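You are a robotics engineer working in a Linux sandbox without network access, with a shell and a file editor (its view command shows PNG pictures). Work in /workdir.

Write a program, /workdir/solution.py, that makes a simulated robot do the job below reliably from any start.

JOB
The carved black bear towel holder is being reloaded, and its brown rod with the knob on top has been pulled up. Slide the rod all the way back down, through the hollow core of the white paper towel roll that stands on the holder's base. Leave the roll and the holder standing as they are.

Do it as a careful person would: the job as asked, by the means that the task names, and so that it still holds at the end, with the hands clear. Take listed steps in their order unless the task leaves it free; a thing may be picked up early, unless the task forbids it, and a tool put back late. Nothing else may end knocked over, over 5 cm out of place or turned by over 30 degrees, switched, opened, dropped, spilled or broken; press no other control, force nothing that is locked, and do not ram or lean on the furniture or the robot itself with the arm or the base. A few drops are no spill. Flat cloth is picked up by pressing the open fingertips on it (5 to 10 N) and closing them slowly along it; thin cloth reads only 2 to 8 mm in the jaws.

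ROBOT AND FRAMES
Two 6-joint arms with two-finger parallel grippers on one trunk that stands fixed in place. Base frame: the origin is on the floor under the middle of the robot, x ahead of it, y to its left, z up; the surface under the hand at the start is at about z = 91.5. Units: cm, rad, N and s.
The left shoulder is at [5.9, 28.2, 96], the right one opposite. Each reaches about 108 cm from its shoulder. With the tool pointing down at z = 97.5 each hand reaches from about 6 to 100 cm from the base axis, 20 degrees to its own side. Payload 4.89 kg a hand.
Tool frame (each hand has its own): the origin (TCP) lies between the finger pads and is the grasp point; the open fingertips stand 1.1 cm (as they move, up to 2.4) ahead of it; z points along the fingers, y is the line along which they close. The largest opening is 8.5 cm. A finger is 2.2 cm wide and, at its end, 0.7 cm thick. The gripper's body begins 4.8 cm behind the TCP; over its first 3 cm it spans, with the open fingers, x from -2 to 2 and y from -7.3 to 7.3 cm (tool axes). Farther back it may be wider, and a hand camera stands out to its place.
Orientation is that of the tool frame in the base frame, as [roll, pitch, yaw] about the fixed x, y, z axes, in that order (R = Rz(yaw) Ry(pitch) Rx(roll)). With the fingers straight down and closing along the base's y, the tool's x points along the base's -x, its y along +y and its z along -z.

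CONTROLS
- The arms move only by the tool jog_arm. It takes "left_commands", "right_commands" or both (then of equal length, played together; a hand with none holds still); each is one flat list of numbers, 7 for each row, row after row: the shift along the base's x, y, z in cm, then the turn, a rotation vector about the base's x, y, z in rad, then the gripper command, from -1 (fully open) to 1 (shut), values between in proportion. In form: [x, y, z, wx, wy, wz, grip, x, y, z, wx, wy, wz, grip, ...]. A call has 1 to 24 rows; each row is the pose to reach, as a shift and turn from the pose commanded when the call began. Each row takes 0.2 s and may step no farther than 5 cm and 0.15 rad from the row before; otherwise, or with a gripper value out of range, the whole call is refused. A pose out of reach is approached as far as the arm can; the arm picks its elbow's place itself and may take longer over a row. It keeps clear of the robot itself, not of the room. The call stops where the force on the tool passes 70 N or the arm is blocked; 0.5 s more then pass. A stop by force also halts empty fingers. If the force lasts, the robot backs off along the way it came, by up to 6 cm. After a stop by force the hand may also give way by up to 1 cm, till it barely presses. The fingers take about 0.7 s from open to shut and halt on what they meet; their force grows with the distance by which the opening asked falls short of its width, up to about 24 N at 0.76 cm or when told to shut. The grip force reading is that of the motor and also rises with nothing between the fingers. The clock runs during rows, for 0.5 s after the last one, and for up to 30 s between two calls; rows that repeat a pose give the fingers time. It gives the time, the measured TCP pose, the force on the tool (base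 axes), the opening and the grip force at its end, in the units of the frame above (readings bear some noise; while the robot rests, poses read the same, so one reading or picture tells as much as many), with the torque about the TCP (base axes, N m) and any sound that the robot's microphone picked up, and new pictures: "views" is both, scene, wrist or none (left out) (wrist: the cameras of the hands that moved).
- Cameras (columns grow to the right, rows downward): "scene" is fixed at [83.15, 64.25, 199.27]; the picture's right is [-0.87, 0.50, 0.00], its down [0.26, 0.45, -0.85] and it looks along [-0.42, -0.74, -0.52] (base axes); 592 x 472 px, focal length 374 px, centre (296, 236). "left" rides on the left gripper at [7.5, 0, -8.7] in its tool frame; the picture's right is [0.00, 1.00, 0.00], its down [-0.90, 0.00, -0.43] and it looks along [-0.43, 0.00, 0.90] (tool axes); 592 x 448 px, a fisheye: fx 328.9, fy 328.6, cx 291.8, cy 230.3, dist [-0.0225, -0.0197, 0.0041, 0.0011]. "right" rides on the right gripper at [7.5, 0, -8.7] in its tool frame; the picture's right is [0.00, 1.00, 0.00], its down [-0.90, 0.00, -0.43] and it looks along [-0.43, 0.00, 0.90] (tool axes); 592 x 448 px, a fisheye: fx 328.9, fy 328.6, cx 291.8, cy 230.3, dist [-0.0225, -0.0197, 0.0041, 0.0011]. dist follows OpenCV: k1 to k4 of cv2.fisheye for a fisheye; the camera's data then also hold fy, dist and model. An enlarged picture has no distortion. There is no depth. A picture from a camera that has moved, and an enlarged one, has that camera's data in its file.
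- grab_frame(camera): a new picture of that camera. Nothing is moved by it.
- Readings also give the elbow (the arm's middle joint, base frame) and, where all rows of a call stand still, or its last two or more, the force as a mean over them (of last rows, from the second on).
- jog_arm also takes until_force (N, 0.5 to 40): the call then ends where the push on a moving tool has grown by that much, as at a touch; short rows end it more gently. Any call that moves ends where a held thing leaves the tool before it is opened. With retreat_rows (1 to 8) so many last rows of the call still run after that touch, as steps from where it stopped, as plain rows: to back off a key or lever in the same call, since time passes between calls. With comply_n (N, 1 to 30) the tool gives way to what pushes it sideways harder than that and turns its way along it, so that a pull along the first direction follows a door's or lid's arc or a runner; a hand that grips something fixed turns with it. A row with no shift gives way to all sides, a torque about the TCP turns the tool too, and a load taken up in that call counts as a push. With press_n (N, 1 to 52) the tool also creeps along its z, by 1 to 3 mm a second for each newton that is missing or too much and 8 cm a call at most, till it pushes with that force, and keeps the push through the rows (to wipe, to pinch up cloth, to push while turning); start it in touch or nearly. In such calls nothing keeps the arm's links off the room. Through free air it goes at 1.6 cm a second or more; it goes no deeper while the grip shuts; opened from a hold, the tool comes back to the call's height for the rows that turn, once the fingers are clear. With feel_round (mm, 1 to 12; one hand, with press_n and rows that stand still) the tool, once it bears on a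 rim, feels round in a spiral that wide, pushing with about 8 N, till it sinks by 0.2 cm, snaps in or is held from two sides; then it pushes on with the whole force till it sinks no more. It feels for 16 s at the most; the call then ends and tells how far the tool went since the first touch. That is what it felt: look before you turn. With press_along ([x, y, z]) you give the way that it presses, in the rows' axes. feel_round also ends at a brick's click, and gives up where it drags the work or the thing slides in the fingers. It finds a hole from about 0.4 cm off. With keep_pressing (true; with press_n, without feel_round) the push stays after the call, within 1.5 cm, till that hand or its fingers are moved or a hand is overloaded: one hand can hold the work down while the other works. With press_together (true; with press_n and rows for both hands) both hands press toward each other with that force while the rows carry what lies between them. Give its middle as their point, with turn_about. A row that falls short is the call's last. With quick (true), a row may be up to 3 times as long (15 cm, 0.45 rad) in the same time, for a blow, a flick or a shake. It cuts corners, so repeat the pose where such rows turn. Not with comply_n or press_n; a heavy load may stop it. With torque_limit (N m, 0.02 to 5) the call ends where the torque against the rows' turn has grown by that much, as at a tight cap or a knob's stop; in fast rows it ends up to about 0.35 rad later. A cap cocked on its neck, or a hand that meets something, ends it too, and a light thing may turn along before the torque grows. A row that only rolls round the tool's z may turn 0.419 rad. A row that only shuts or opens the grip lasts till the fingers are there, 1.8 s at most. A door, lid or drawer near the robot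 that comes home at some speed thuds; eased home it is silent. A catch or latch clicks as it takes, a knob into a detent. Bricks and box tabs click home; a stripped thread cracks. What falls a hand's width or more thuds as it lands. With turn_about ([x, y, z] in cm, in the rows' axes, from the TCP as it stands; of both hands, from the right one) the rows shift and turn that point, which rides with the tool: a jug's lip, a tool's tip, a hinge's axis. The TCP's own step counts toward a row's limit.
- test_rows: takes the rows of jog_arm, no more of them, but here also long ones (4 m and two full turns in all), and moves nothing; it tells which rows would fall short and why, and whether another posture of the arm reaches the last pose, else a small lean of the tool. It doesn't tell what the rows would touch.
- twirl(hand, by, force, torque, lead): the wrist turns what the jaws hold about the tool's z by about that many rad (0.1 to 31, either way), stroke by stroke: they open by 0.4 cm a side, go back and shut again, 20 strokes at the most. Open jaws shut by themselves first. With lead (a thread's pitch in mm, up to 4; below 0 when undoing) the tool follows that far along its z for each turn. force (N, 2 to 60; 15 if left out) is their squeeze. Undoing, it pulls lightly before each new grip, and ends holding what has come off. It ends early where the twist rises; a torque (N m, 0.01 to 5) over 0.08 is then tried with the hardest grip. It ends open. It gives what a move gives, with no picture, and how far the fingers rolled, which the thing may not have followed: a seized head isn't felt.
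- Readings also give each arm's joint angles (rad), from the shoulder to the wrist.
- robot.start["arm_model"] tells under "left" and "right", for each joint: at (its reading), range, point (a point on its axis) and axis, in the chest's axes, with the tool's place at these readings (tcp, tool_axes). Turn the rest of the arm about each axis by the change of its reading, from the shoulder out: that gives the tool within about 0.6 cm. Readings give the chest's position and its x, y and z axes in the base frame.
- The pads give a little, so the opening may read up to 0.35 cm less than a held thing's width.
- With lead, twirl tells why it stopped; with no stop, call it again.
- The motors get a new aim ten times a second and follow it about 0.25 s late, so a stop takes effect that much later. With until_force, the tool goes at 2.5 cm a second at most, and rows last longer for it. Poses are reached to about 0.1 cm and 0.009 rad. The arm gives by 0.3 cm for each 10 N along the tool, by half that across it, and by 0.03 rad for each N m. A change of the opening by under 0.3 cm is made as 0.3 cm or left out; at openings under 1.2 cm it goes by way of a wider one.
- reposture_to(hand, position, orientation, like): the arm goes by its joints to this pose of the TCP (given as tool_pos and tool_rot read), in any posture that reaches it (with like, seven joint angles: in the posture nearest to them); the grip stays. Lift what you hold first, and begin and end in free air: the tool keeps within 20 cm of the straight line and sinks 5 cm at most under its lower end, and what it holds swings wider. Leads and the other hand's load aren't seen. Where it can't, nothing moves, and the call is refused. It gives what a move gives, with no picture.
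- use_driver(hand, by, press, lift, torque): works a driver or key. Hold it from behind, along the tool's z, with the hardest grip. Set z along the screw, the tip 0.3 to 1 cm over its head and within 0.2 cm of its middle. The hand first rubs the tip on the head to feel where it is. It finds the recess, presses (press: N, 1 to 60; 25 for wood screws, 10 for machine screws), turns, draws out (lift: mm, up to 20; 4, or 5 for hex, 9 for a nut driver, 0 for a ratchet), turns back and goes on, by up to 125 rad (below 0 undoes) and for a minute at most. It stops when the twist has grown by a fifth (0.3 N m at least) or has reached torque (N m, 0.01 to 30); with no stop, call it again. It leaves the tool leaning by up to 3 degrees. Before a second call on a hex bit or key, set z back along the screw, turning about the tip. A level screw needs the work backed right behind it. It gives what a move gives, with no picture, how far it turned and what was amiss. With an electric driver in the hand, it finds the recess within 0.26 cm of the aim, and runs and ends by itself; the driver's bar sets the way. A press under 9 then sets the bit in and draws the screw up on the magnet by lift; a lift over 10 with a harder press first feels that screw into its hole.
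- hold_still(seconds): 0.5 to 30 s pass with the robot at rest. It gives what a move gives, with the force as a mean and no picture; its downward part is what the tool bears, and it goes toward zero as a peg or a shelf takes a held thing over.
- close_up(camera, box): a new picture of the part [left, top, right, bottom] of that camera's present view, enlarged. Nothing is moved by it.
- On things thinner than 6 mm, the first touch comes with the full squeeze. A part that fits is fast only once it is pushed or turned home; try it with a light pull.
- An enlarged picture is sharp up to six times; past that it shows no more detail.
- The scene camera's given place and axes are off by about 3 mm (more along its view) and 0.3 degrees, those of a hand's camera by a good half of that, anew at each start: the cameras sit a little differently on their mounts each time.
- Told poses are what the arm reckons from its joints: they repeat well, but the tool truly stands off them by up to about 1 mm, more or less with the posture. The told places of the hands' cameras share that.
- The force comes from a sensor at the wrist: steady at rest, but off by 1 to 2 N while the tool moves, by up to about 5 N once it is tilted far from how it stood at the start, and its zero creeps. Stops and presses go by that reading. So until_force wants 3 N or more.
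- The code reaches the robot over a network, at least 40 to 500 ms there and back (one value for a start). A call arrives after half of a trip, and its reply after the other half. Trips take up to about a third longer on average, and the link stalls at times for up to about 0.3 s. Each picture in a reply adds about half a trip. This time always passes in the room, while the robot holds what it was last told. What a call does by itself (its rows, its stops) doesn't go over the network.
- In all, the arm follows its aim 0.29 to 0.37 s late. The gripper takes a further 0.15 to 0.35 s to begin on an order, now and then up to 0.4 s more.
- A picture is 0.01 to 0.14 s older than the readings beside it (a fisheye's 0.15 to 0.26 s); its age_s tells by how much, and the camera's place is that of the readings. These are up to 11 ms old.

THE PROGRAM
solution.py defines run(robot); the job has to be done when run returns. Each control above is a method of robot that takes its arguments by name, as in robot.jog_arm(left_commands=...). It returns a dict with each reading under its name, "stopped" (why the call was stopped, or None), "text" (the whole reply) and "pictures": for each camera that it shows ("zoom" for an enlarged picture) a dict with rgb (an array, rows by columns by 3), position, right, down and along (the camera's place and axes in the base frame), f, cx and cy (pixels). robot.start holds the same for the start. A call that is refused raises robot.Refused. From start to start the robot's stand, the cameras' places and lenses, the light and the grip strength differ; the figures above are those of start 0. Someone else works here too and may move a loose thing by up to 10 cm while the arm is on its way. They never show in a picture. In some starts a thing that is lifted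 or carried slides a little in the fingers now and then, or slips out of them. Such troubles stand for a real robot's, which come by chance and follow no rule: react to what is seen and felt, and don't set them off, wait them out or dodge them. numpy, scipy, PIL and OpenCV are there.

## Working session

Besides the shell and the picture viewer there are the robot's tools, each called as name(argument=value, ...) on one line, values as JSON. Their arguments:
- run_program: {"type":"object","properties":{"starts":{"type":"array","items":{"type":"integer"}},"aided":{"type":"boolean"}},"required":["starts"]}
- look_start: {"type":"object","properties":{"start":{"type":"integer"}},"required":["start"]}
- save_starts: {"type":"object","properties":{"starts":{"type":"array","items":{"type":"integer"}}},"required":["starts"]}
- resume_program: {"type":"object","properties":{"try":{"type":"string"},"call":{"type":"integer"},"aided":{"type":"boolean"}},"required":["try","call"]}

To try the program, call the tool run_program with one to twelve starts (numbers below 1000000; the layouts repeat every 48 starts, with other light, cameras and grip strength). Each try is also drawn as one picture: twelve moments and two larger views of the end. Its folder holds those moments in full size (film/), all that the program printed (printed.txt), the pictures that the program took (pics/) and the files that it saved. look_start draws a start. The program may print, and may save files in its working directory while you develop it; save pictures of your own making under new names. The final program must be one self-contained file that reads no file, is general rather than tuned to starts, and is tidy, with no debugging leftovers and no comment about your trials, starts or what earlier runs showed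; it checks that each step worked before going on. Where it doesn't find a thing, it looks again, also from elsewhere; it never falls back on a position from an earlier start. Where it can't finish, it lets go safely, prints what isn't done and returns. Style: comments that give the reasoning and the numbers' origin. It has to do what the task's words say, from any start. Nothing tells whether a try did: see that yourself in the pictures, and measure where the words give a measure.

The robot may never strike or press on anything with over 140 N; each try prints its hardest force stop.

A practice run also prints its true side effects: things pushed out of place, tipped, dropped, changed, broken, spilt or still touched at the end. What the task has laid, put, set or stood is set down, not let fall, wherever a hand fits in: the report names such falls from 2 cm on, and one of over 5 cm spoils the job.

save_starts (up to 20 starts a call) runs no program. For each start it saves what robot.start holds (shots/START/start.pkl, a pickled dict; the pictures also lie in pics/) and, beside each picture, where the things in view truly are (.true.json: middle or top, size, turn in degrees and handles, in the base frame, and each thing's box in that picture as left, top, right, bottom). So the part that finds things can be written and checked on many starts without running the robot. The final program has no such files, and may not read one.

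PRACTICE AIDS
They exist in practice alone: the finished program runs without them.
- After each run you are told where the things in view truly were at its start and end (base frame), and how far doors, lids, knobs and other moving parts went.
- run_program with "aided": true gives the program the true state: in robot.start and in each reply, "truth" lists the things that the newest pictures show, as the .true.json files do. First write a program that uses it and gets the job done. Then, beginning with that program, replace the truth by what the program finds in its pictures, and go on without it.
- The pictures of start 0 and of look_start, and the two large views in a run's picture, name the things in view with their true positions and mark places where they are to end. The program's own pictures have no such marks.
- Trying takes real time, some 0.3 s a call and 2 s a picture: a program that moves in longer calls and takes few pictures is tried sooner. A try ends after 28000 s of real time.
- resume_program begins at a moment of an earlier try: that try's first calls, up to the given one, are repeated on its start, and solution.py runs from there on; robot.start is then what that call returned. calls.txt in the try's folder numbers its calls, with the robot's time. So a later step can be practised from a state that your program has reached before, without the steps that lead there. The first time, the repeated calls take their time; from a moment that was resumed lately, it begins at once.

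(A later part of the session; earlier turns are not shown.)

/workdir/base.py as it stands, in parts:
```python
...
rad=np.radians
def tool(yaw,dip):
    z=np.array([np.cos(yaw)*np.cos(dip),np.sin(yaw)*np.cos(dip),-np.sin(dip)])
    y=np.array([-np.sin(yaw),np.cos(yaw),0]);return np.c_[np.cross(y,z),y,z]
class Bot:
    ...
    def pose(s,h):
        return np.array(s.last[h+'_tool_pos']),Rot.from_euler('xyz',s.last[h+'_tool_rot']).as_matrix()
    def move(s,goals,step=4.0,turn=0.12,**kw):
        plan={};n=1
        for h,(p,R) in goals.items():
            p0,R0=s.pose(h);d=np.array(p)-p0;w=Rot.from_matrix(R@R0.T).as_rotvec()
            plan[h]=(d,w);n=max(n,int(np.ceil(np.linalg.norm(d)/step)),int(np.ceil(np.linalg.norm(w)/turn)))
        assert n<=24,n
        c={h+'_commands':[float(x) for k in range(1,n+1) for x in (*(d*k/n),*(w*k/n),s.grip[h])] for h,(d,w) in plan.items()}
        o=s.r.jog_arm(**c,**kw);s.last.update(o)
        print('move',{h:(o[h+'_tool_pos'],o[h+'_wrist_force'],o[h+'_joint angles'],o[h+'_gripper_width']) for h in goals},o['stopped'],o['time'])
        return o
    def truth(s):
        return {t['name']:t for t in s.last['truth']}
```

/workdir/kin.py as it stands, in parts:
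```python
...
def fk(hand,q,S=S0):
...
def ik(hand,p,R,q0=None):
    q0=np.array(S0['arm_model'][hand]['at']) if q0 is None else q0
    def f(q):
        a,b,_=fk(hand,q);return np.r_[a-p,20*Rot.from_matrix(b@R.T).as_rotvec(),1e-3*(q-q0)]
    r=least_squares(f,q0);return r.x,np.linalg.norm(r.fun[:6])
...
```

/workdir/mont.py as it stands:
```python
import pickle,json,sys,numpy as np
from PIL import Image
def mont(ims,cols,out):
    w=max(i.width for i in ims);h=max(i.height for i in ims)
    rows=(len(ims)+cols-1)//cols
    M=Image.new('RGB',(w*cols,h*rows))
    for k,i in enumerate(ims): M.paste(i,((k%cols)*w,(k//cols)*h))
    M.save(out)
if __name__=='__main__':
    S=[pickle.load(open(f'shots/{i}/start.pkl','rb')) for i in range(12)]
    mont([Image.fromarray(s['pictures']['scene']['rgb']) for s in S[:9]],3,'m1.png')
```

View /workdir/m1.png

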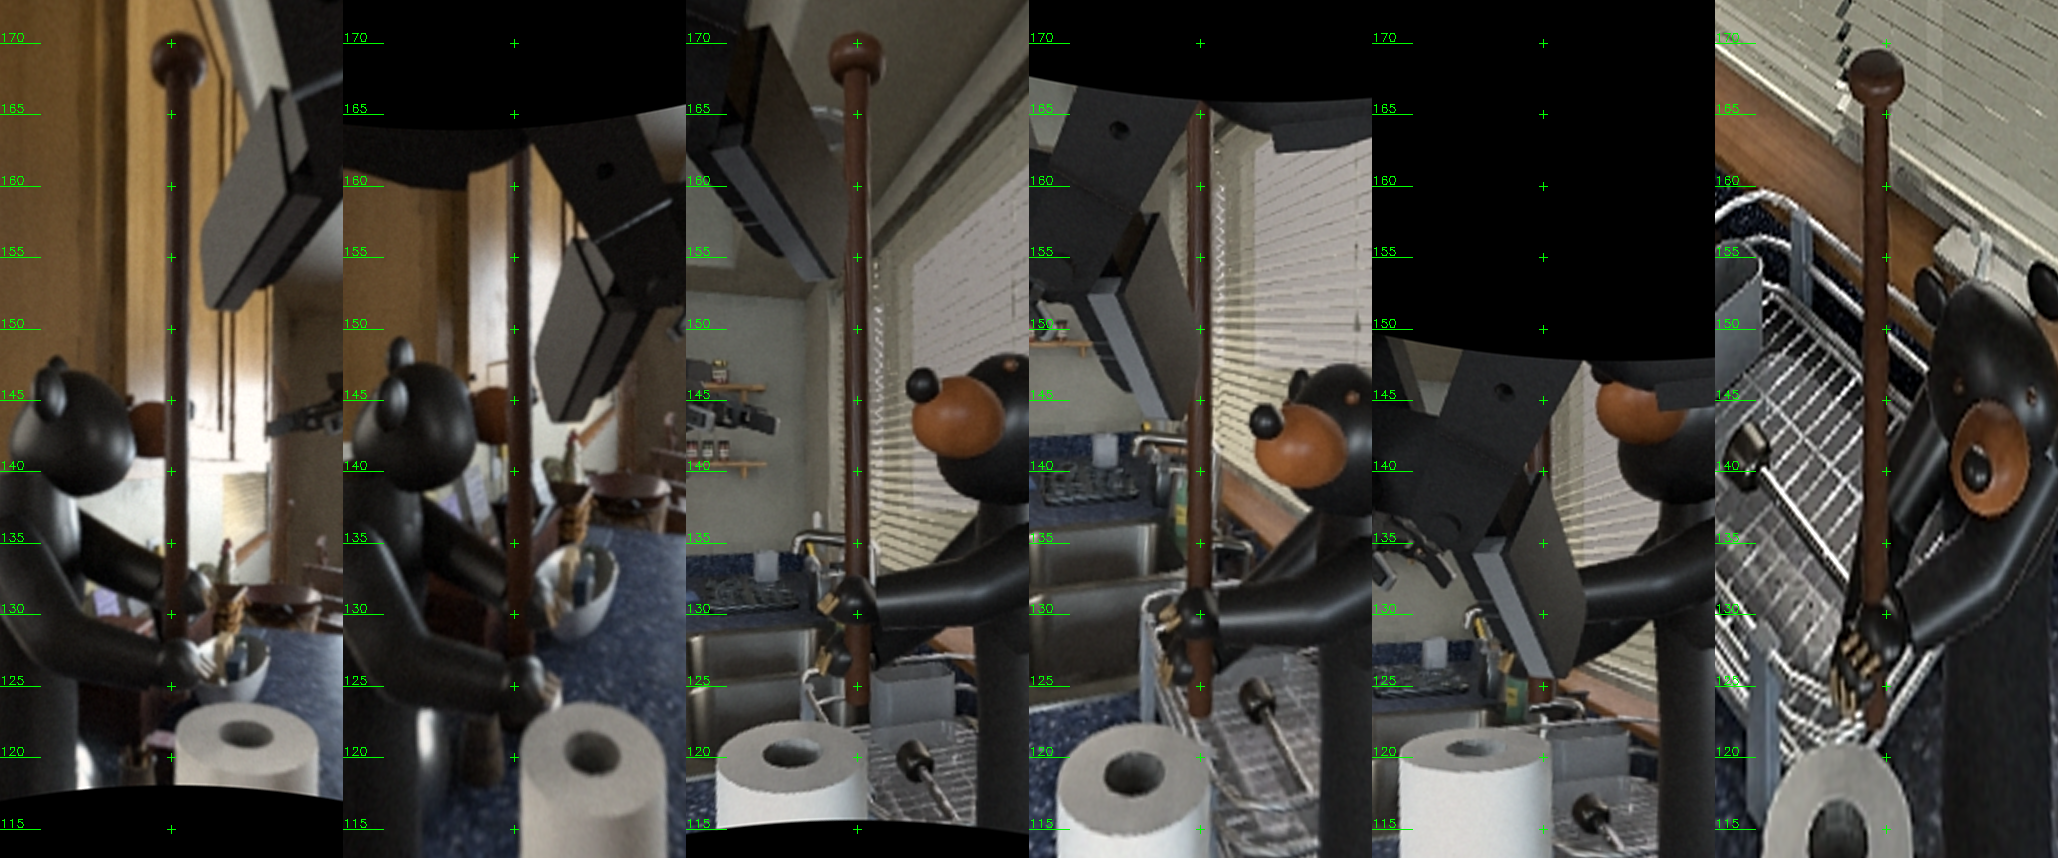

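```bash
cd /workdir; cat base.py > solution.py; cat >> solution.py <<'E'
def run(robot):
    b=Bot(robot)
    def show():
        T=b.truth();print({k:(v['centre'],v.get('yaw'),v.get('tilt'),v.get('now')) for k,v in T.items() if 'towel' in k});return T
    T=show()
    rod=np.array(T['towel holder rod']['centre'][:2]);roll=np.array(T['paper towel roll']['centre'][:2])
    u=(rod-roll)/np.linalg.norm(rod-roll);yaw=np.arctan2(u[1],u[0])
    R=tool(yaw,rad(50))
    b.grip['right']=1-2*6/8.5
    back=np.sqrt(4.9**2-3**2)+1.9
    b.move({'right':([*(roll-u*(back+5))+[0,-20],112],R),'left':([42,29,148],tool(rad(-60),rad(40)))},views='both');show()
    b.move({'right':([*(roll-u*(back+5)),100],R)},views='both');show()
    b.move({'right':([*(roll-u*(back+2)),97.5],R)},views='both');T=show()
    b.move({'right':([*(roll-u*(back-1)),97.5],R)},step=.4,views='scene');T=show()
    b.move({'right':([*(rod-u*(back+.4)),97.5],R)},step=.4,views='both');T=show()
    b.move({'right':([*(roll-u*(back+2)),98.5],R)},step=1,views='both');T=show()
    b.move({'right':([*(roll-u*(back+5))+[0,-20],112],R)});
    k=np.array(T['towel holder rod']['handles'][0]);Rk=tool(rad(-20),0)
    b.move({'left':(k-Rk[:,2]*14,Rk)},views='both');show()
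    b.move({'left':(k-Rk[:,2]*0,Rk)},step=2,views='both');show()
    b.grip['left']=1
    o=robot.jog_arm(left_commands=[0,0,0,0,0,0,1.0]*2,views='both');b.last.update(o);print(o['text']);show()
    for dz in (2,6,15,29,32):
        o=b.move({'left':(k-[0,0,dz],Rk)},step=1,until_force=15,views='scene');show()
    print(o['text'])
    o=robot.hold_still(seconds=1);print(o['text'])
    b.grip['left']=.0-.5
    o=robot.jog_arm(left_commands=[0,0,0,0,0,0,-.5]*2,views='both');b.last.update(o);show()
    b.move({'left':(b.pose('left')[0]-Rk[:,2]*14,Rk)},step=2,views='both');show()
E
```

```text
(no output)
```

run_program(starts=[3], aided=true)

```text
start 3: the program ran to its end; ended at 46 s after 18 calls; force stops 0; side effects: none; picture: runs/006_start3/film.png
truly, at the start (base frame, cm): towel holder rod middle [51.5, 2.2, 149.0], slid to 30.91 (shut 0.0, open 31.0); paper towel roll middle [46.7, 1.0, 107.4], turned -90.0 degrees; wooden match middle [66.4, -28.3, 97.7], turned 153.0 degrees; carved bear towel holder middle [56.2, 1.0, 120.6], turned -90.0 degrees; wooden match middle [66.4, -29.7, 97.7], turned -153.0 degrees; wooden match middle [67.5, -27.6, 97.7], turned 90.0 degrees; wooden match middle [67.5, -30.4, 97.7], turned -90.0 degrees; wooden match middle [68.6, -28.3, 97.7], turned 27.0 degrees; wooden match middle [68.6, -29.7, 97.7], turned -27.0 degrees; glass baking dish middle [70.5, 30.5, 99.5], turned -90.0 degrees; ice cream scoop middle [70.5, 30.5, 98.5], turned -90.0 degrees; small matchbox middle [66.5, -39.3, 96.7], turned -90.0 degrees; small matchbox tray middle [66.5, -39.3, 96.5], slid to 0.0 (shut 0.0, open 3.8); match holder middle [67.5, -29.0, 95.6], turned -90.0 degrees; large matchbox middle [65.5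, -39.5, 93.9], turned -90.0 degrees; large matchbox tray middle [65.5, -39.5, 93.3], slid to 0.0 (shut 0.0, open 7.7)
truly, at the end (base frame, cm): towel holder rod middle [51.4, 2.3, 118.1], slid to -0.0 (shut 0.0, open 31.0); paper towel roll middle [50.6, 2.1, 107.4], turned -94.0 degrees; carved bear towel holder middle [56.1, 1.0, 120.6], turned -91.0 degrees; wooden match middle [66.4, -28.3, 97.7], turned 153.0 degrees; wooden match middle [66.4, -29.7, 97.7], turned -153.0 degrees; wooden match middle [67.5, -27.6, 97.7], turned 90.0 degrees; wooden match middle [67.5, -30.4, 97.7], turned -90.0 degrees; wooden match middle [68.6, -28.3, 97.7], turned 27.0 degrees; wooden match middle [68.6, -29.7, 97.7], turned -27.0 degrees; match holder middle [67.5, -29.0, 95.6], turned -90.0 degrees; small matchbox middle [66.5, -39.3, 96.7], turned -90.0 degrees; small matchbox tray middle [66.5, -39.3, 96.5], slid to 0.0 (shut 0.0, open 3.8); large matchbox middle [65.5, -39.5, 93.9], turned -90.0 degrees; large matchbox tray middle [65.5, -39.5, 93.3], slid to 0.0 (shut 0.0, open 7.7); iron dish middle [65.5, -39.5, 92.2], turned -90.0 degrees; dish cabinet left drawer middle [52.0, -37.0, 77.4], slid to 0.0 (shut 0.0, open 42.4)
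truly, parts that move: towel holder rod slides from 0 (shut) to 310 (open) mm: 309.1 at the start, 0 to 309.1 on the way, -0 at the end; small matchbox tray slides from 0 (shut) to 38 (open) mm: 0 at the start, 0 to 0 on the way, 0 at the end; large matchbox tray slides from 0 (shut) to 77 (open) mm: 0 at the start, 0 to 0 on the way, 0 at the end; dish cabinet left drawer slides from 0 (shut) to 424 (open) mm: 0 at the start, 0 to 0 on the way, 0 at the end; dishwasher start button slides from 0 (shut) to 2 (open) mm: -0 at the start, -0 to -0 on the way, -0 at the end; dishwasher cancel button slides from 0 (shut) to 2 (open) mm: -0 at the start, -0 to -0 on the way, -0 at the end; dishwasher heated dry button slides from 0 (shut) to 2 (open) mm: -0 at the start, -0 to -0 on the way, -0 at the end; dishwasher rinse button slides from 0 (shut) to 2 (open) mm: -0 at the start, -0 to -0 on the way, -0 at the end
on the row's line, as far along as the tool got 40.0
{'towel holder rod': ([51.4, 2.3, 118.1], None, None, 0.0), 'paper towel roll': ([50.6, 2.1, 107.4], -94.0, 0, None), 'carved bear towel holder': ([56.1, 1.0, 120.6], -91.0, 0, None)}
time: 40.0
left_tool_pos: [51.45, 2.22, 137.09]
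left_tool_rot: [-0.799, 1.564, -1.152]
left_wrist_force: [4.7, -2.1, 1.9]
left_wrist_torque: [0.09, 0.23, -0.51]
left_gripper_width: 3.91
left_grasp_force: 36.9
left_joint angles: [0.59, -0.024, 0.0, 1.894, 3.445, 1.808, 0.003]
left_elbow: [4.71, 42.01, 138.49]
right_tool_pos: [36.29, -21.67, 111.98]
right_tool_rot: [3.139, 0.691, -2.894]
right_wrist_force: [-1.5, -0.4, 1.5]
right_wrist_torque: [-0.01, -0.02, -0.01]
right_gripper_width: 6.05
right_grasp_force: 0.0
right_joint angles: [0.182, -0.742, 0.0, 2.391, 2.337, 1.525, -0.051]
right_elbow: [-22.38, -46.51, 127.29]
left joints allow a turn about the tool's z of: [2.967, -2.967]
chest position: [0.01, -0.03, 95.99]
chest axes: [[1.0, 0.0, -0.0001], [0.0, 1.0, 0.0002], [0.0001, -0.0002, 1.0]]
stopped in row 3 (left hand): the force on the tool changed by as much as was asked; the commanded pose now lies on the row's line, as far along as the tool got
time: 41.7
left_tool_pos: [51.45, 2.23, 137.09]
left_tool_rot: [-1.941, 1.566, -2.295]
left_wrist_force: [4.6, -2.5, 1.8]
left_mean force: [4.56, -2.32, 1.69]
left_wrist_torque: [0.1, 0.2, -0.82]
left_gripper_width: 3.91
left_grasp_force: 37.5
left_joint angles: [0.59, -0.028, 0.0, 1.892, 3.433, 1.808, 0.007]
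left_elbow: [4.6, 42.09, 138.48]
right_tool_pos: [36.28, -21.67, 111.98]
right_tool_rot: [3.139, 0.691, -2.894]
right_wrist_force: [-1.4, -0.5, 1.5]
right_mean force: [-1.44, -0.51, 1.45]
right_wrist_torque: [-0.01, -0.02, -0.01]
right_gripper_width: 6.05
right_grasp_force: 0.1
right_joint angles: [0.182, -0.742, 0.0, 2.391, 2.337, 1.524, -0.051]
right_elbow: [-22.38, -46.51, 127.29]
chest position: [0.0, -0.02, 95.99]
chest axes: [[1.0, 0.0, 0.0], [0.0, 1.0, 0.0002], [0.0, -0.0002, 1.0]]
{'towel holder rod': ([51.4, 2.3, 118.1], None, None, -0.0), 'paper towel roll': ([50.6, 2.1, 107.4], -94.0, 0, None), 'carved bear towel holder': ([56.1, 1.0, 120.6], -91.0, 0, None)}
move {'left': ([38.28, 7.12, 137.09], [3.1, 1.7, 1.5], [0.744, -0.307, 0.0, 2.124, 3.391, 1.976, -0.005], 6.41)} None 45.9
{'towel holder rod': ([51.4, 2.3, 118.1], None, None, -0.0), 'paper towel roll': ([50.6, 2.1, 107.4], -94.0, 0, None), 'carved bear towel holder': ([56.1, 1.0, 120.6], -91.0, 0, None)}
```

```bash
cd /workdir; grep -v '^left_\|^right_\|^chest' runs/006_start3/printed.txt | cut -c1-330; cat runs/006_start3/calls.txt | cut -c1-150; ls runs/006_start3/pics | grep png | tr '\n' ' '
```

```text
{'towel holder rod': ([51.5, 2.2, 149.0], None, None, 30.91), 'paper towel roll': ([46.7, 1.0, 107.4], -90.0, 0, None), 'carved bear towel holder': ([56.2, 1.0, 120.6], -90.0, 0, None)}
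move {'right': ([36.28, -21.61, 112.01], [-0.3, -1.4, 1.7], [0.197, -0.737, 0.0, 2.391, 2.351, 1.543, -0.035], 6.05), 'left': ([42.01, 28.99, 148.01], [1.1, 0.3, 1.0], [-0.635, -0.325, 0.0, 1.08, 0.628, 0.703, -1.745], 8.52)} None 3.1
{'towel holder rod': ([51.5, 2.2, 149.0], None, None, 30.91), 'paper towel roll': ([46.7, 1.0, 107.4], -90.0, 0, None), 'carved bear towel holder': ([56.2, 1.0, 120.6], -90.0, 0, None)}
move {'right': ([36.22, -1.56, 99.97], [-1.4, -0.9, 1.8], [0.838, -0.01, 0.0, 2.297, 2.896, 1.943, 0.476], 6.05)} None 5.2
{'towel holder rod': ([51.5, 2.2, 149.0], None, None, 30.91), 'paper towel roll': ([46.7, 1.0, 107.4], -90.0, 0, None), 'carved bear towel holder': ([56.2, 1.0, 120.6], -90.0, 0, None)}
move {'right': ([39.16, -0.93, 97.56], [-1.9, -0.6, 1.1], [0.789, 0.087, 0.0, 2.285, 2.998, 1.908, 0.429], 6.05)} None 6.2
{'towel holder rod': ([51.5, 2.2, 149.0], None, None, 30.91), 'paper towel roll': ([46.7, 1.0, 107.4], -90.0, 0, None), 'carved bear towel holder': ([56.2, 1.0, 120.6], -90.0, 0, None)}
move {'right': ([42.07, -0.16, 97.52], [-2.4, -0.1, 1.8], [0.754, 0.138, 0.0, 2.229, 3.0, 1.89, 0.407], 6.05)} None 8.6
{'towel holder rod': ([51.5, 2.2, 149.0], None, None, 30.9), 'paper towel roll': ([47.3, 1.2, 107.4], -91.0, 0, None), 'carved bear towel holder': ([56.2, 1.0, 120.6], -90.0, 0, None)}
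move {'right': ([45.45, 0.71, 97.45], [-1.9, -0.9, 1.5], [0.717, 0.194, 0.0, 2.162, 3.0, 1.869, 0.375], 6.05)} None 11.2
{'towel holder rod': ([51.5, 2.2, 149.0], None, None, 30.9), 'paper towel roll': ([50.6, 2.0, 107.4], -94.0, 0, None), 'carved bear towel holder': ([56.2, 1.0, 120.6], -90.0, 0, None)}
move {'right': ([39.2, -0.88, 98.52], [-1.4, -0.3, 1.5], [0.792, 0.068, 0.0, 2.265, 2.95, 1.915, 0.438], 6.05)} None 13.4
{'towel holder rod': ([51.5, 2.2, 149.0], None, None, 30.9), 'paper towel roll': ([50.6, 2.0, 107.4], -94.0, 0, None), 'carved bear towel holder': ([56.2, 1.0, 120.6], -90.0, 0, None)}
move {'right': ([36.26, -21.64, 111.98], [-1.1, -0.2, 0.8], [0.182, -0.744, 0.0, 2.391, 2.339, 1.524, -0.052], 6.05)} None 15.6
move {'left': ([38.29, 7.01, 168.0], [3.1, 1.8, 2.4], [0.735, -0.201, 0.0, 1.223, 2.587, 1.955, 0.005], 8.52)} None 18.2
{'towel holder rod': ([51.5, 2.2, 149.0], None, None, 30.9), 'paper towel roll': ([50.6, 2.0, 107.4], -94.0, 0, None), 'carved bear towel holder': ([56.2, 1.0, 120.6], -90.0, 0, None)}
move {'left': ([51.56, 2.21, 168.02], [2.2, 2.6, 1.2], [0.593, 0.061, 0.0, 0.99, 2.625, 1.815, -0.003], 8.52)} None 20.6
{'towel holder rod': ([51.5, 2.2, 149.0], None, None, 30.9), 'paper towel roll': ([50.6, 2.0, 107.4], -94.0, 0, None), 'carved bear towel holder': ([56.2, 1.0, 120.6], -90.0, 0, None)}
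time: 23.2
left joints allow a turn about the tool's z of: [2.967, -2.967]
{'towel holder rod': ([51.5, 2.2, 149.0], None, None, 30.89), 'paper towel roll': ([50.6, 2.0, 107.5], -94.0, 0, None), 'carved bear towel holder': ([56.2, 1.0, 120.6], -90.0, 0, None)}
move {'left': ([51.53, 2.15, 166.0], [3.4, 2.2, 2.7], [0.593, 0.035, 0.0, 1.072, 2.676, 1.815, -0.002], 3.91)} None 24.8
{'towel holder rod': ([51.5, 2.2, 147.0], None, None, 28.9), 'paper towel roll': ([50.6, 2.0, 107.4], -94.0, 0, None), 'carved bear towel holder': ([56.2, 1.0, 120.6], -90.0, 0, None)}
move {'left': ([51.56, 2.16, 162.03], [5.6, -0.4, 2.7], [0.593, -0.007, 0.0, 1.223, 2.787, 1.815, -0.002], 3.91)} None 27.2
{'towel holder rod': ([51.5, 2.2, 143.0], None, None, 24.93), 'paper towel roll': ([50.6, 2.0, 107.4], -94.0, 0, None), 'carved bear towel holder': ([56.2, 1.0, 120.6], -90.0, 0, None)}
move {'left': ([51.52, 2.18, 152.97], [5.5, -0.3, 3.1], [0.593, -0.056, 0.0, 1.511, 3.03, 1.815, -0.002], 3.91)} None 31.6
{'towel holder rod': ([51.5, 2.2, 134.0], None, None, 15.89), 'paper towel roll': ([50.6, 2.0, 107.4], -94.0, 0, None), 'carved bear towel holder': ([56.2, 1.0, 120.6], -90.0, 0, None)}
move {'left': ([51.51, 2.16, 138.97], [8.1, -2.5, 3.4], [0.593, -0.035, 0.0, 1.852, 3.391, 1.815, -0.002], 3.91)} None 38.0
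{'towel holder rod': ([51.5, 2.2, 119.9], None, None, 1.86), 'paper towel roll': ([50.6, 2.0, 107.5], -94.0, 0, None), 'carved bear towel holder': ([56.2, 1.0, 120.6], -90.0, 0, None)}
move {'left': ([51.45, 2.22, 137.09], [4.7, -2.1, 1.9], [0.59, -0.024, 0.0, 1.894, 3.445, 1.808, 0.003], 3.91)} stopped in row 3 (left hand): the force on the tool changed by as much as was asked; the commanded pose now lies on the row's line, as far along as the tool got 40.0
{'towel holder rod': ([51.4, 2.3, 118.1], None, None, 0.0), 'paper towel roll': ([50.6, 2.1, 107.4], -94.0, 0, None), 'carved bear towel holder': ([56.1, 1.0, 120.6], -91.0, 0, None)}
time: 40.0
left joints allow a turn about the tool's z of: [2.967, -2.967]
stopped in row 3 (left hand): the force on the tool changed by as much as was asked; the commanded pose now lies on the row's line, as far along as the tool got
time: 41.7
{'towel holder rod': ([51.4, 2.3, 118.1], None, None, -0.0), 'paper towel roll': ([50.6, 2.1, 107.4], -94.0, 0, None), 'carved bear towel holder': ([56.1, 1.0, 120.6], -91.0, 0, None)}
move {'left': ([38.28, 7.12, 137.09], [3.1, 1.7, 1.5], [0.744, -0.307, 0.0, 2.124, 3.391, 1.976, -0.005], 6.41)} None 45.9
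{'towel holder rod': ([51.4, 2.3, 118.1], None, None, -0.0), 'paper towel roll': ([50.6, 2.1, 107.4], -94.0, 0, None), 'carved bear towel holder': ([56.1, 1.0, 120.6], -91.0, 0, None)}
1 3.1 s jog_arm
2 5.2 s jog_arm
3 6.2 s jog_arm
4 8.6 s jog_arm
5 11.2 s jog_arm
6 13.4 s jog_arm
7 15.6 s jog_arm
8 18.2 s jog_arm
9 20.6 s jog_arm
10 23.2 s jog_arm
11 24.8 s jog_arm
12 27.2 s jog_arm
13 31.6 s jog_arm
14 38.0 s jog_arm
15 40.0 s jog_arm
16 41.7 s hold_still
17 43.7 s jog_arm
18 45.9 s jog_arm
000_left.png 000_right.png 000_scene.png 001_left.png 001_right.png 001_scene.png 002_right.png 002_scene.png 003_right.png 003_scene.png 004_scene.png 005_right.png 005_scene.png 006_right.png 006_scene.png 008_left.png 008_scene.png 009_left.png 009_scene.png 010_left.png 010_scene.png 011_scene.png 012_scene.png 013_scene.png 014_scene.png 015_scene.png 017_left.png 017_scene.png 018_left.png 018_scene.png 
```

View /workdir/runs/006_start3/film.png

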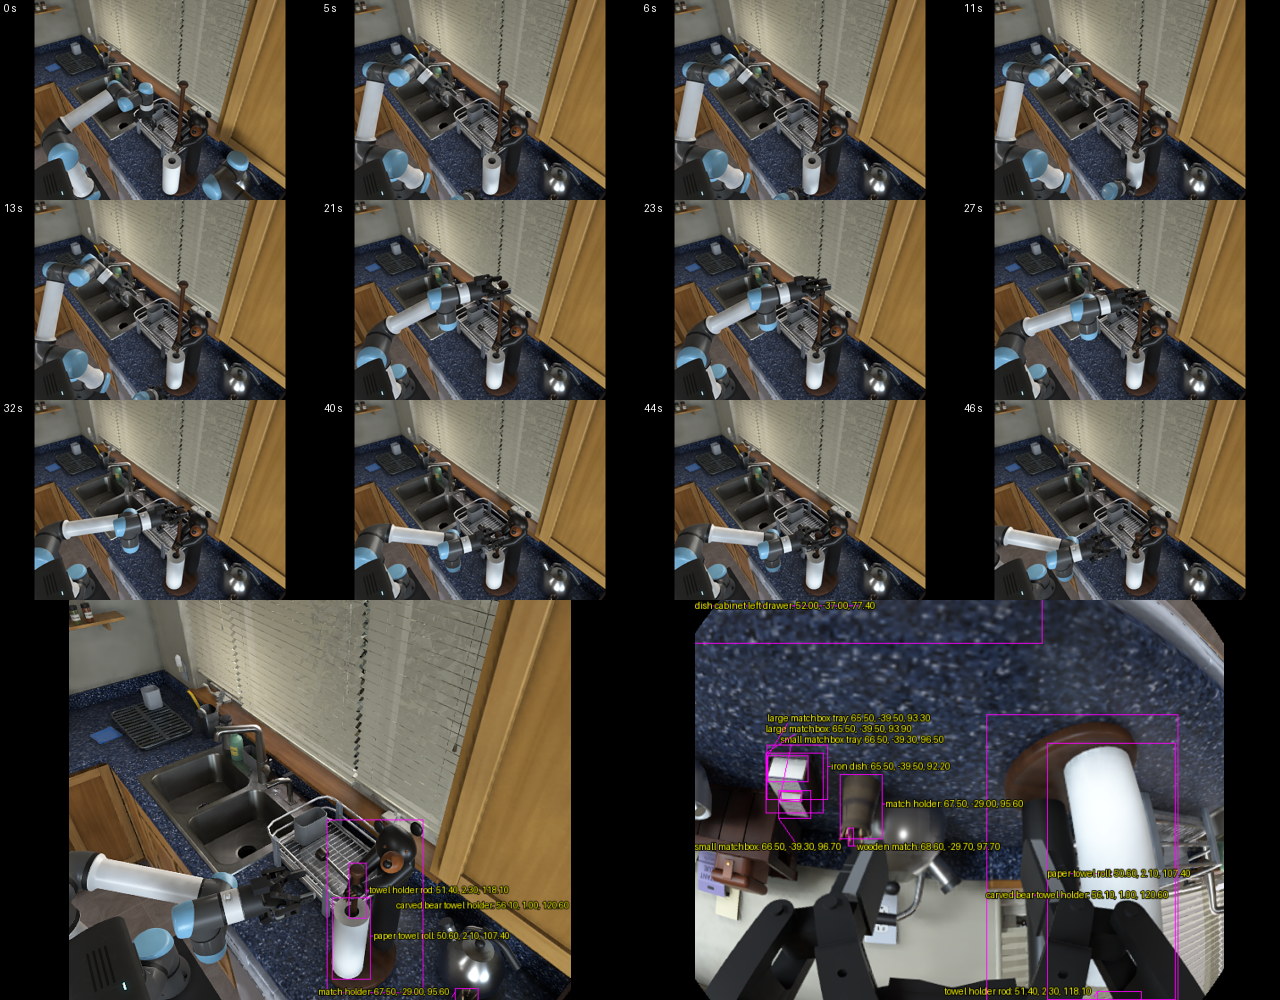

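```bash
cd /workdir; python3 -c "
from mont import *
ims=[Image.open(f'runs/006_start3/pics/{n}.png').rotate(180) for n in ['001_left','001_right','002_right','005_right','008_left','009_left','010_left','017_left','018_left']]
mont(ims,3,'m1.png')
"
```

```text
(no output)
```

View /workdir/m1.png

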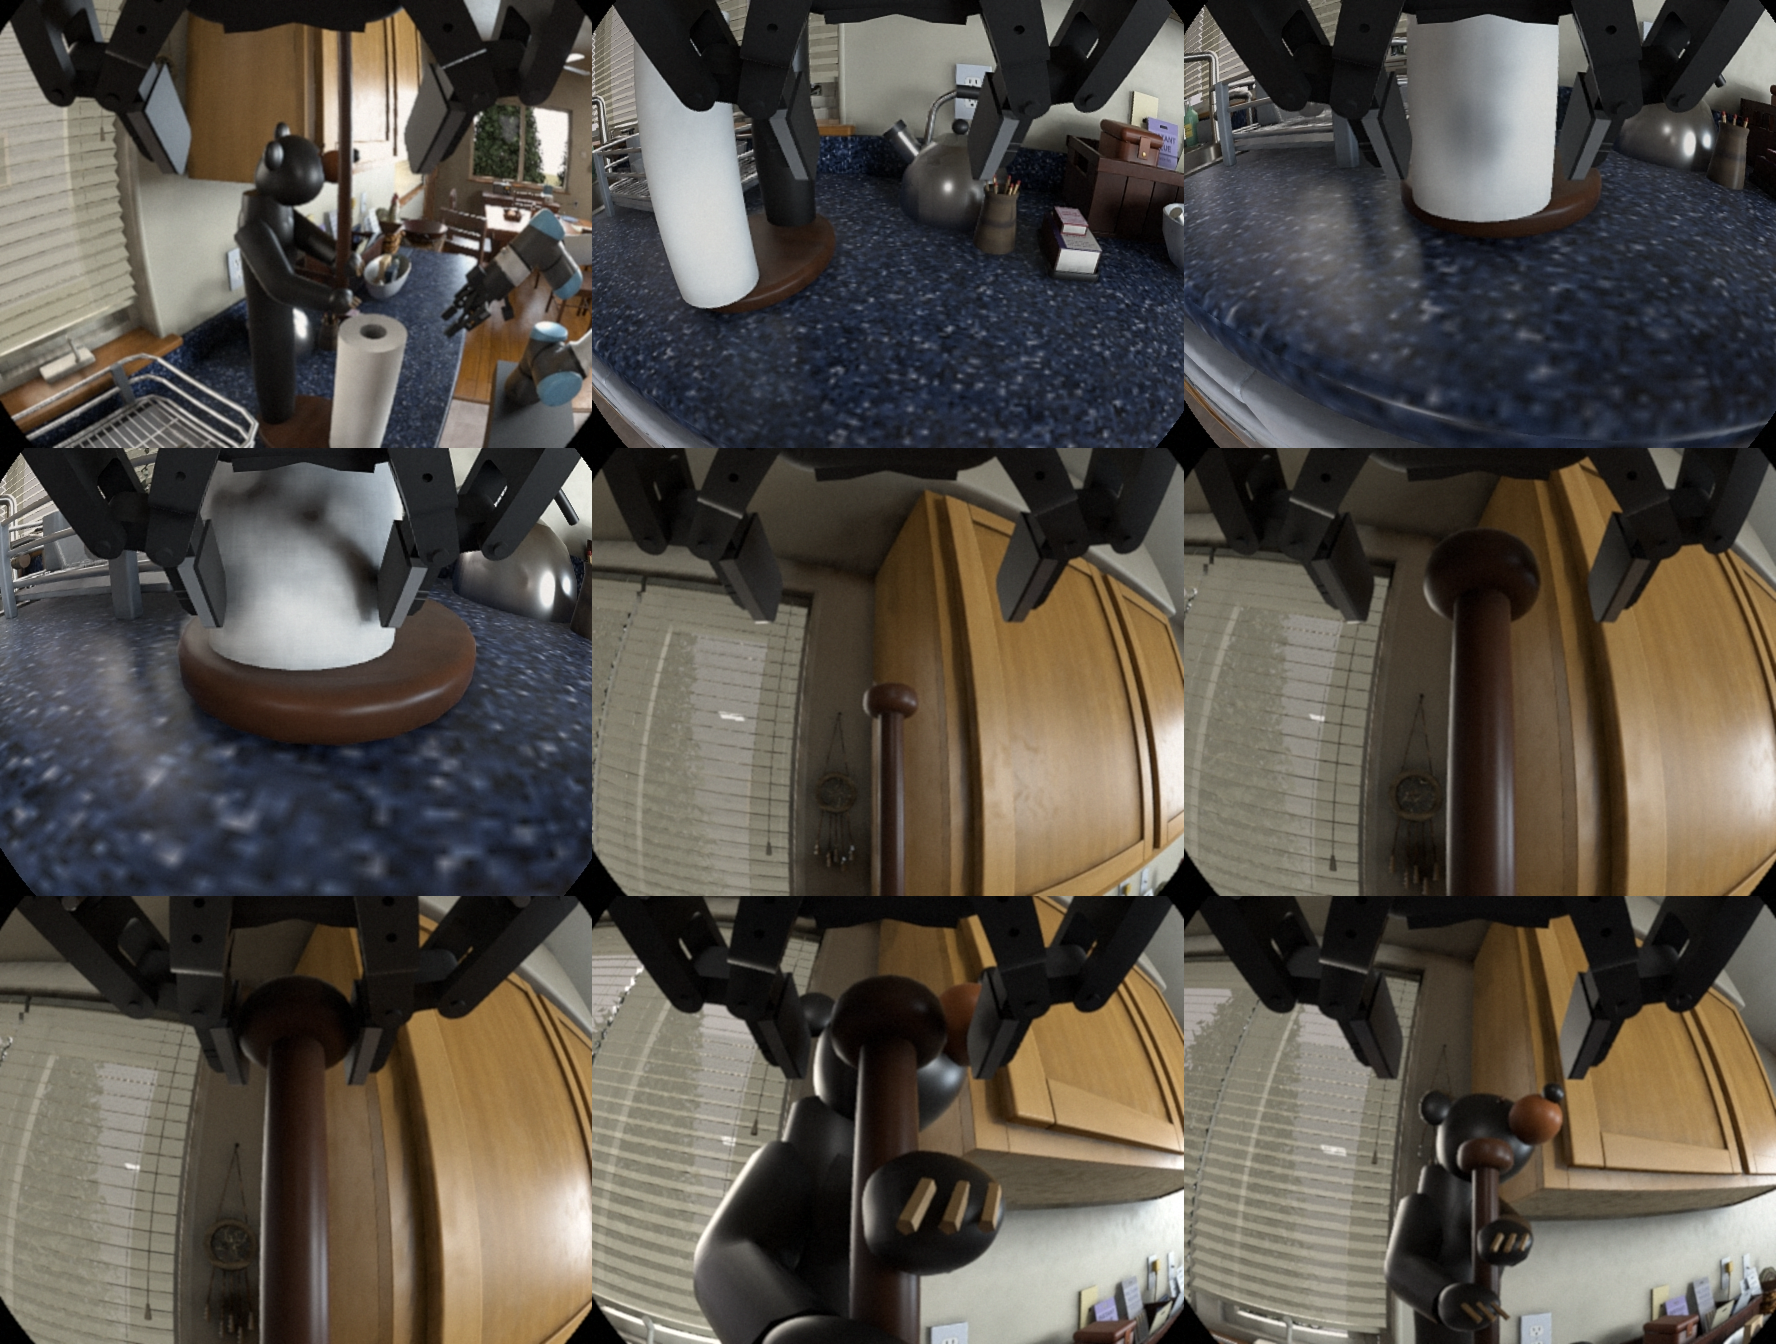

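```bash
cd /workdir; python3 - <<'E'
from kin import *
np.set_printoptions(precision=2,suppress=True,linewidth=150)
d=np.radians
q=None
for p,yaw,dip in [([46,29,133],-30,65),([42,29,143],-60,42),([42,29,150],-60,35),([42,29,157],-60,27),([42,29,154],-60,25),([42,29,154],-50,25),([42,29,154],-40,25),([42,22,154],-30,15)]:
    q,e=ik('left',np.array(p),tool(d(yaw),d(dip)),q);print(p,yaw,dip,'err %.2f'%e,q,fk('left',q)[2][3:].round(0).tolist())
E
python3 - <<'E'
s=open('/workdir/base.py').read()
s=s.replace("def move(s,goals,step=4.0,turn=0.12,**kw):","def move(s,goals,step=4.0,turn=0.12,rest=0,**kw):")
s=s.replace("for k in range(1,n+1) for x in","for k in list(range(1,n+1))+[n]*rest for x in")
open('/workdir/base.py','w').write(s)
E
cat base.py > solution.py; cat >> solution.py <<'E'
def run(robot):
    b=Bot(robot);D={};T={}
    def show(tag=None,o=None):
        T.update(b.truth());print(tag,{k:(v['centre'],v.get('yaw'),v.get('tilt'),v.get('now')) for k,v in T.items() if 'towel' in k})
        if o: D[tag]=(o['pictures'],{k:v for k,v in T.items() if 'towel' in k})
    def survey(z,dip,tag,views='wrist'):
        o=b.move({'left':([42,29,z],tool(rad(-60),rad(dip))),'right':([42,-29,z],tool(rad(60),rad(dip)))},rest=2,views=views);show(tag,o)
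    show('start',robot.start)
    survey(154,25,'high0')
    survey(143,42,'low0')
    rod=np.array(T['towel holder rod']['centre'][:2]);roll=np.array(T['paper towel roll']['centre'][:2])
    u=(rod-roll)/np.linalg.norm(rod-roll);yaw=np.arctan2(u[1],u[0])
    R=tool(yaw,rad(50))
    b.grip['right']=1-2*6/8.5
    back=np.sqrt(4.9**2-3**2)+1.5
    b.move({'right':([*(roll-u*(back+5))+[0,-15],112],R)})
    o=b.move({'right':([*(roll-u*(back+5)),100],R)},rest=2,views='wrist');show('prepush',o)
    b.move({'right':([*(roll-u*(back+2)),97.5],R)})
    b.move({'right':([*(rod-u*(back+.4)),97.5],R)},step=.4)
    o=b.move({'right':([*(roll-u*(back+2)),100],R)},step=1,rest=2,views='wrist');show('postpush',o)
    b.move({'right':([*(roll-u*(back+5))+[0,-15],112],R)})
    b.grip['right']=-1
    survey(143,42,'low1')
    k=np.array(T['towel holder rod']['handles'][0]);Rk=tool(rad(-20),0)
    o=b.move({'left':(k-Rk[:,2]*10,Rk)},rest=2,views='wrist');show('pregrasp',o)
    b.move({'left':(k-Rk[:,2]*0,Rk)},step=2)
    b.grip['left']=1
    o=robot.jog_arm(left_commands=[0,0,0,0,0,0,1.0]);b.last.update(o)
    for dz in (6,28,33):
        o=b.move({'left':(k-[0,0,dz],Rk)},step=1,until_force=8)
    b.grip['left']=.0-.5
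    o=robot.jog_arm(left_commands=[0,0,0,0,0,0,-.5]);b.last.update(o)
    o=b.move({'left':(b.pose('left')[0]-Rk[:,2]*10,Rk)},step=2,rest=2,views='wrist');show('released',o)
    b.grip['left']=-1
    b.move({'left':([42,20,145],tool(rad(-35),rad(20)))})
    survey(143,42,'low2','both')
    pickle.dump(D,open('data.pkl','wb'))
E
```

```text
[46, 29, 133] -30 65 err 0.00 [-0.18 -0.38 -0.    1.53  1.49  1.29 -0.66] [[-10.0, 38.0, 135.0], [26.0, 45.0, 152.0], [28.0, 32.0, 152.0], [41.0, 32.0, 146.0]]
[42, 29, 143] -60 42 err 0.00 [-0.61 -0.4  -0.    1.28  0.78  0.74 -1.7 ] [[-7.0, 32.0, 135.0], [18.0, 49.0, 160.0], [25.0, 39.0, 160.0], [37.0, 38.0, 153.0]]
[42, 29, 150] -60 35 err 0.00 [-0.69 -0.3   0.    1.02  0.48  0.63 -1.86] [[-3.0, 33.0, 137.0], [16.0, 50.0, 166.0], [25.0, 40.0, 166.0], [36.0, 39.0, 158.0]]
[42, 29, 157] -60 27 err 0.00 [-0.77 -0.14 -0.    0.66  0.07  0.53 -2.07] [[2.0, 37.0, 138.0], [16.0, 51.0, 172.0], [25.0, 41.0, 172.0], [36.0, 40.0, 163.0]]
[42, 29, 154] -60 25 err 0.00 [-0.78 -0.23 -0.    0.86  0.13  0.5  -2.13] [[-0.0, 35.0, 137.0], [16.0, 51.0, 169.0], [25.0, 42.0, 169.0], [36.0, 40.0, 160.0]]
[42, 29, 154] -50 25 err 0.00 [-0.82 -0.38 -0.    1.03  0.4   0.45 -1.85] [[-4.0, 30.0, 136.0], [12.0, 47.0, 167.0], [21.0, 39.0, 167.0], [34.0, 39.0, 160.0]]
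[42, 29, 154] -40 25 err 0.00 [-0.83 -0.52 -0.    1.2   0.78  0.44 -1.47] [[-8.0, 26.0, 133.0], [9.0, 44.0, 163.0], [18.0, 36.0, 163.0], [32.0, 37.0, 160.0]]
[42, 22, 154] -30 15 err 0.00 [-0.37 -0.64 -0.    1.65  2.18  0.72 -0.31] [[-17.0, 32.0, 130.0], [14.0, 44.0, 151.0], [18.0, 32.0, 151.0], [30.0, 29.0, 158.0]]
```

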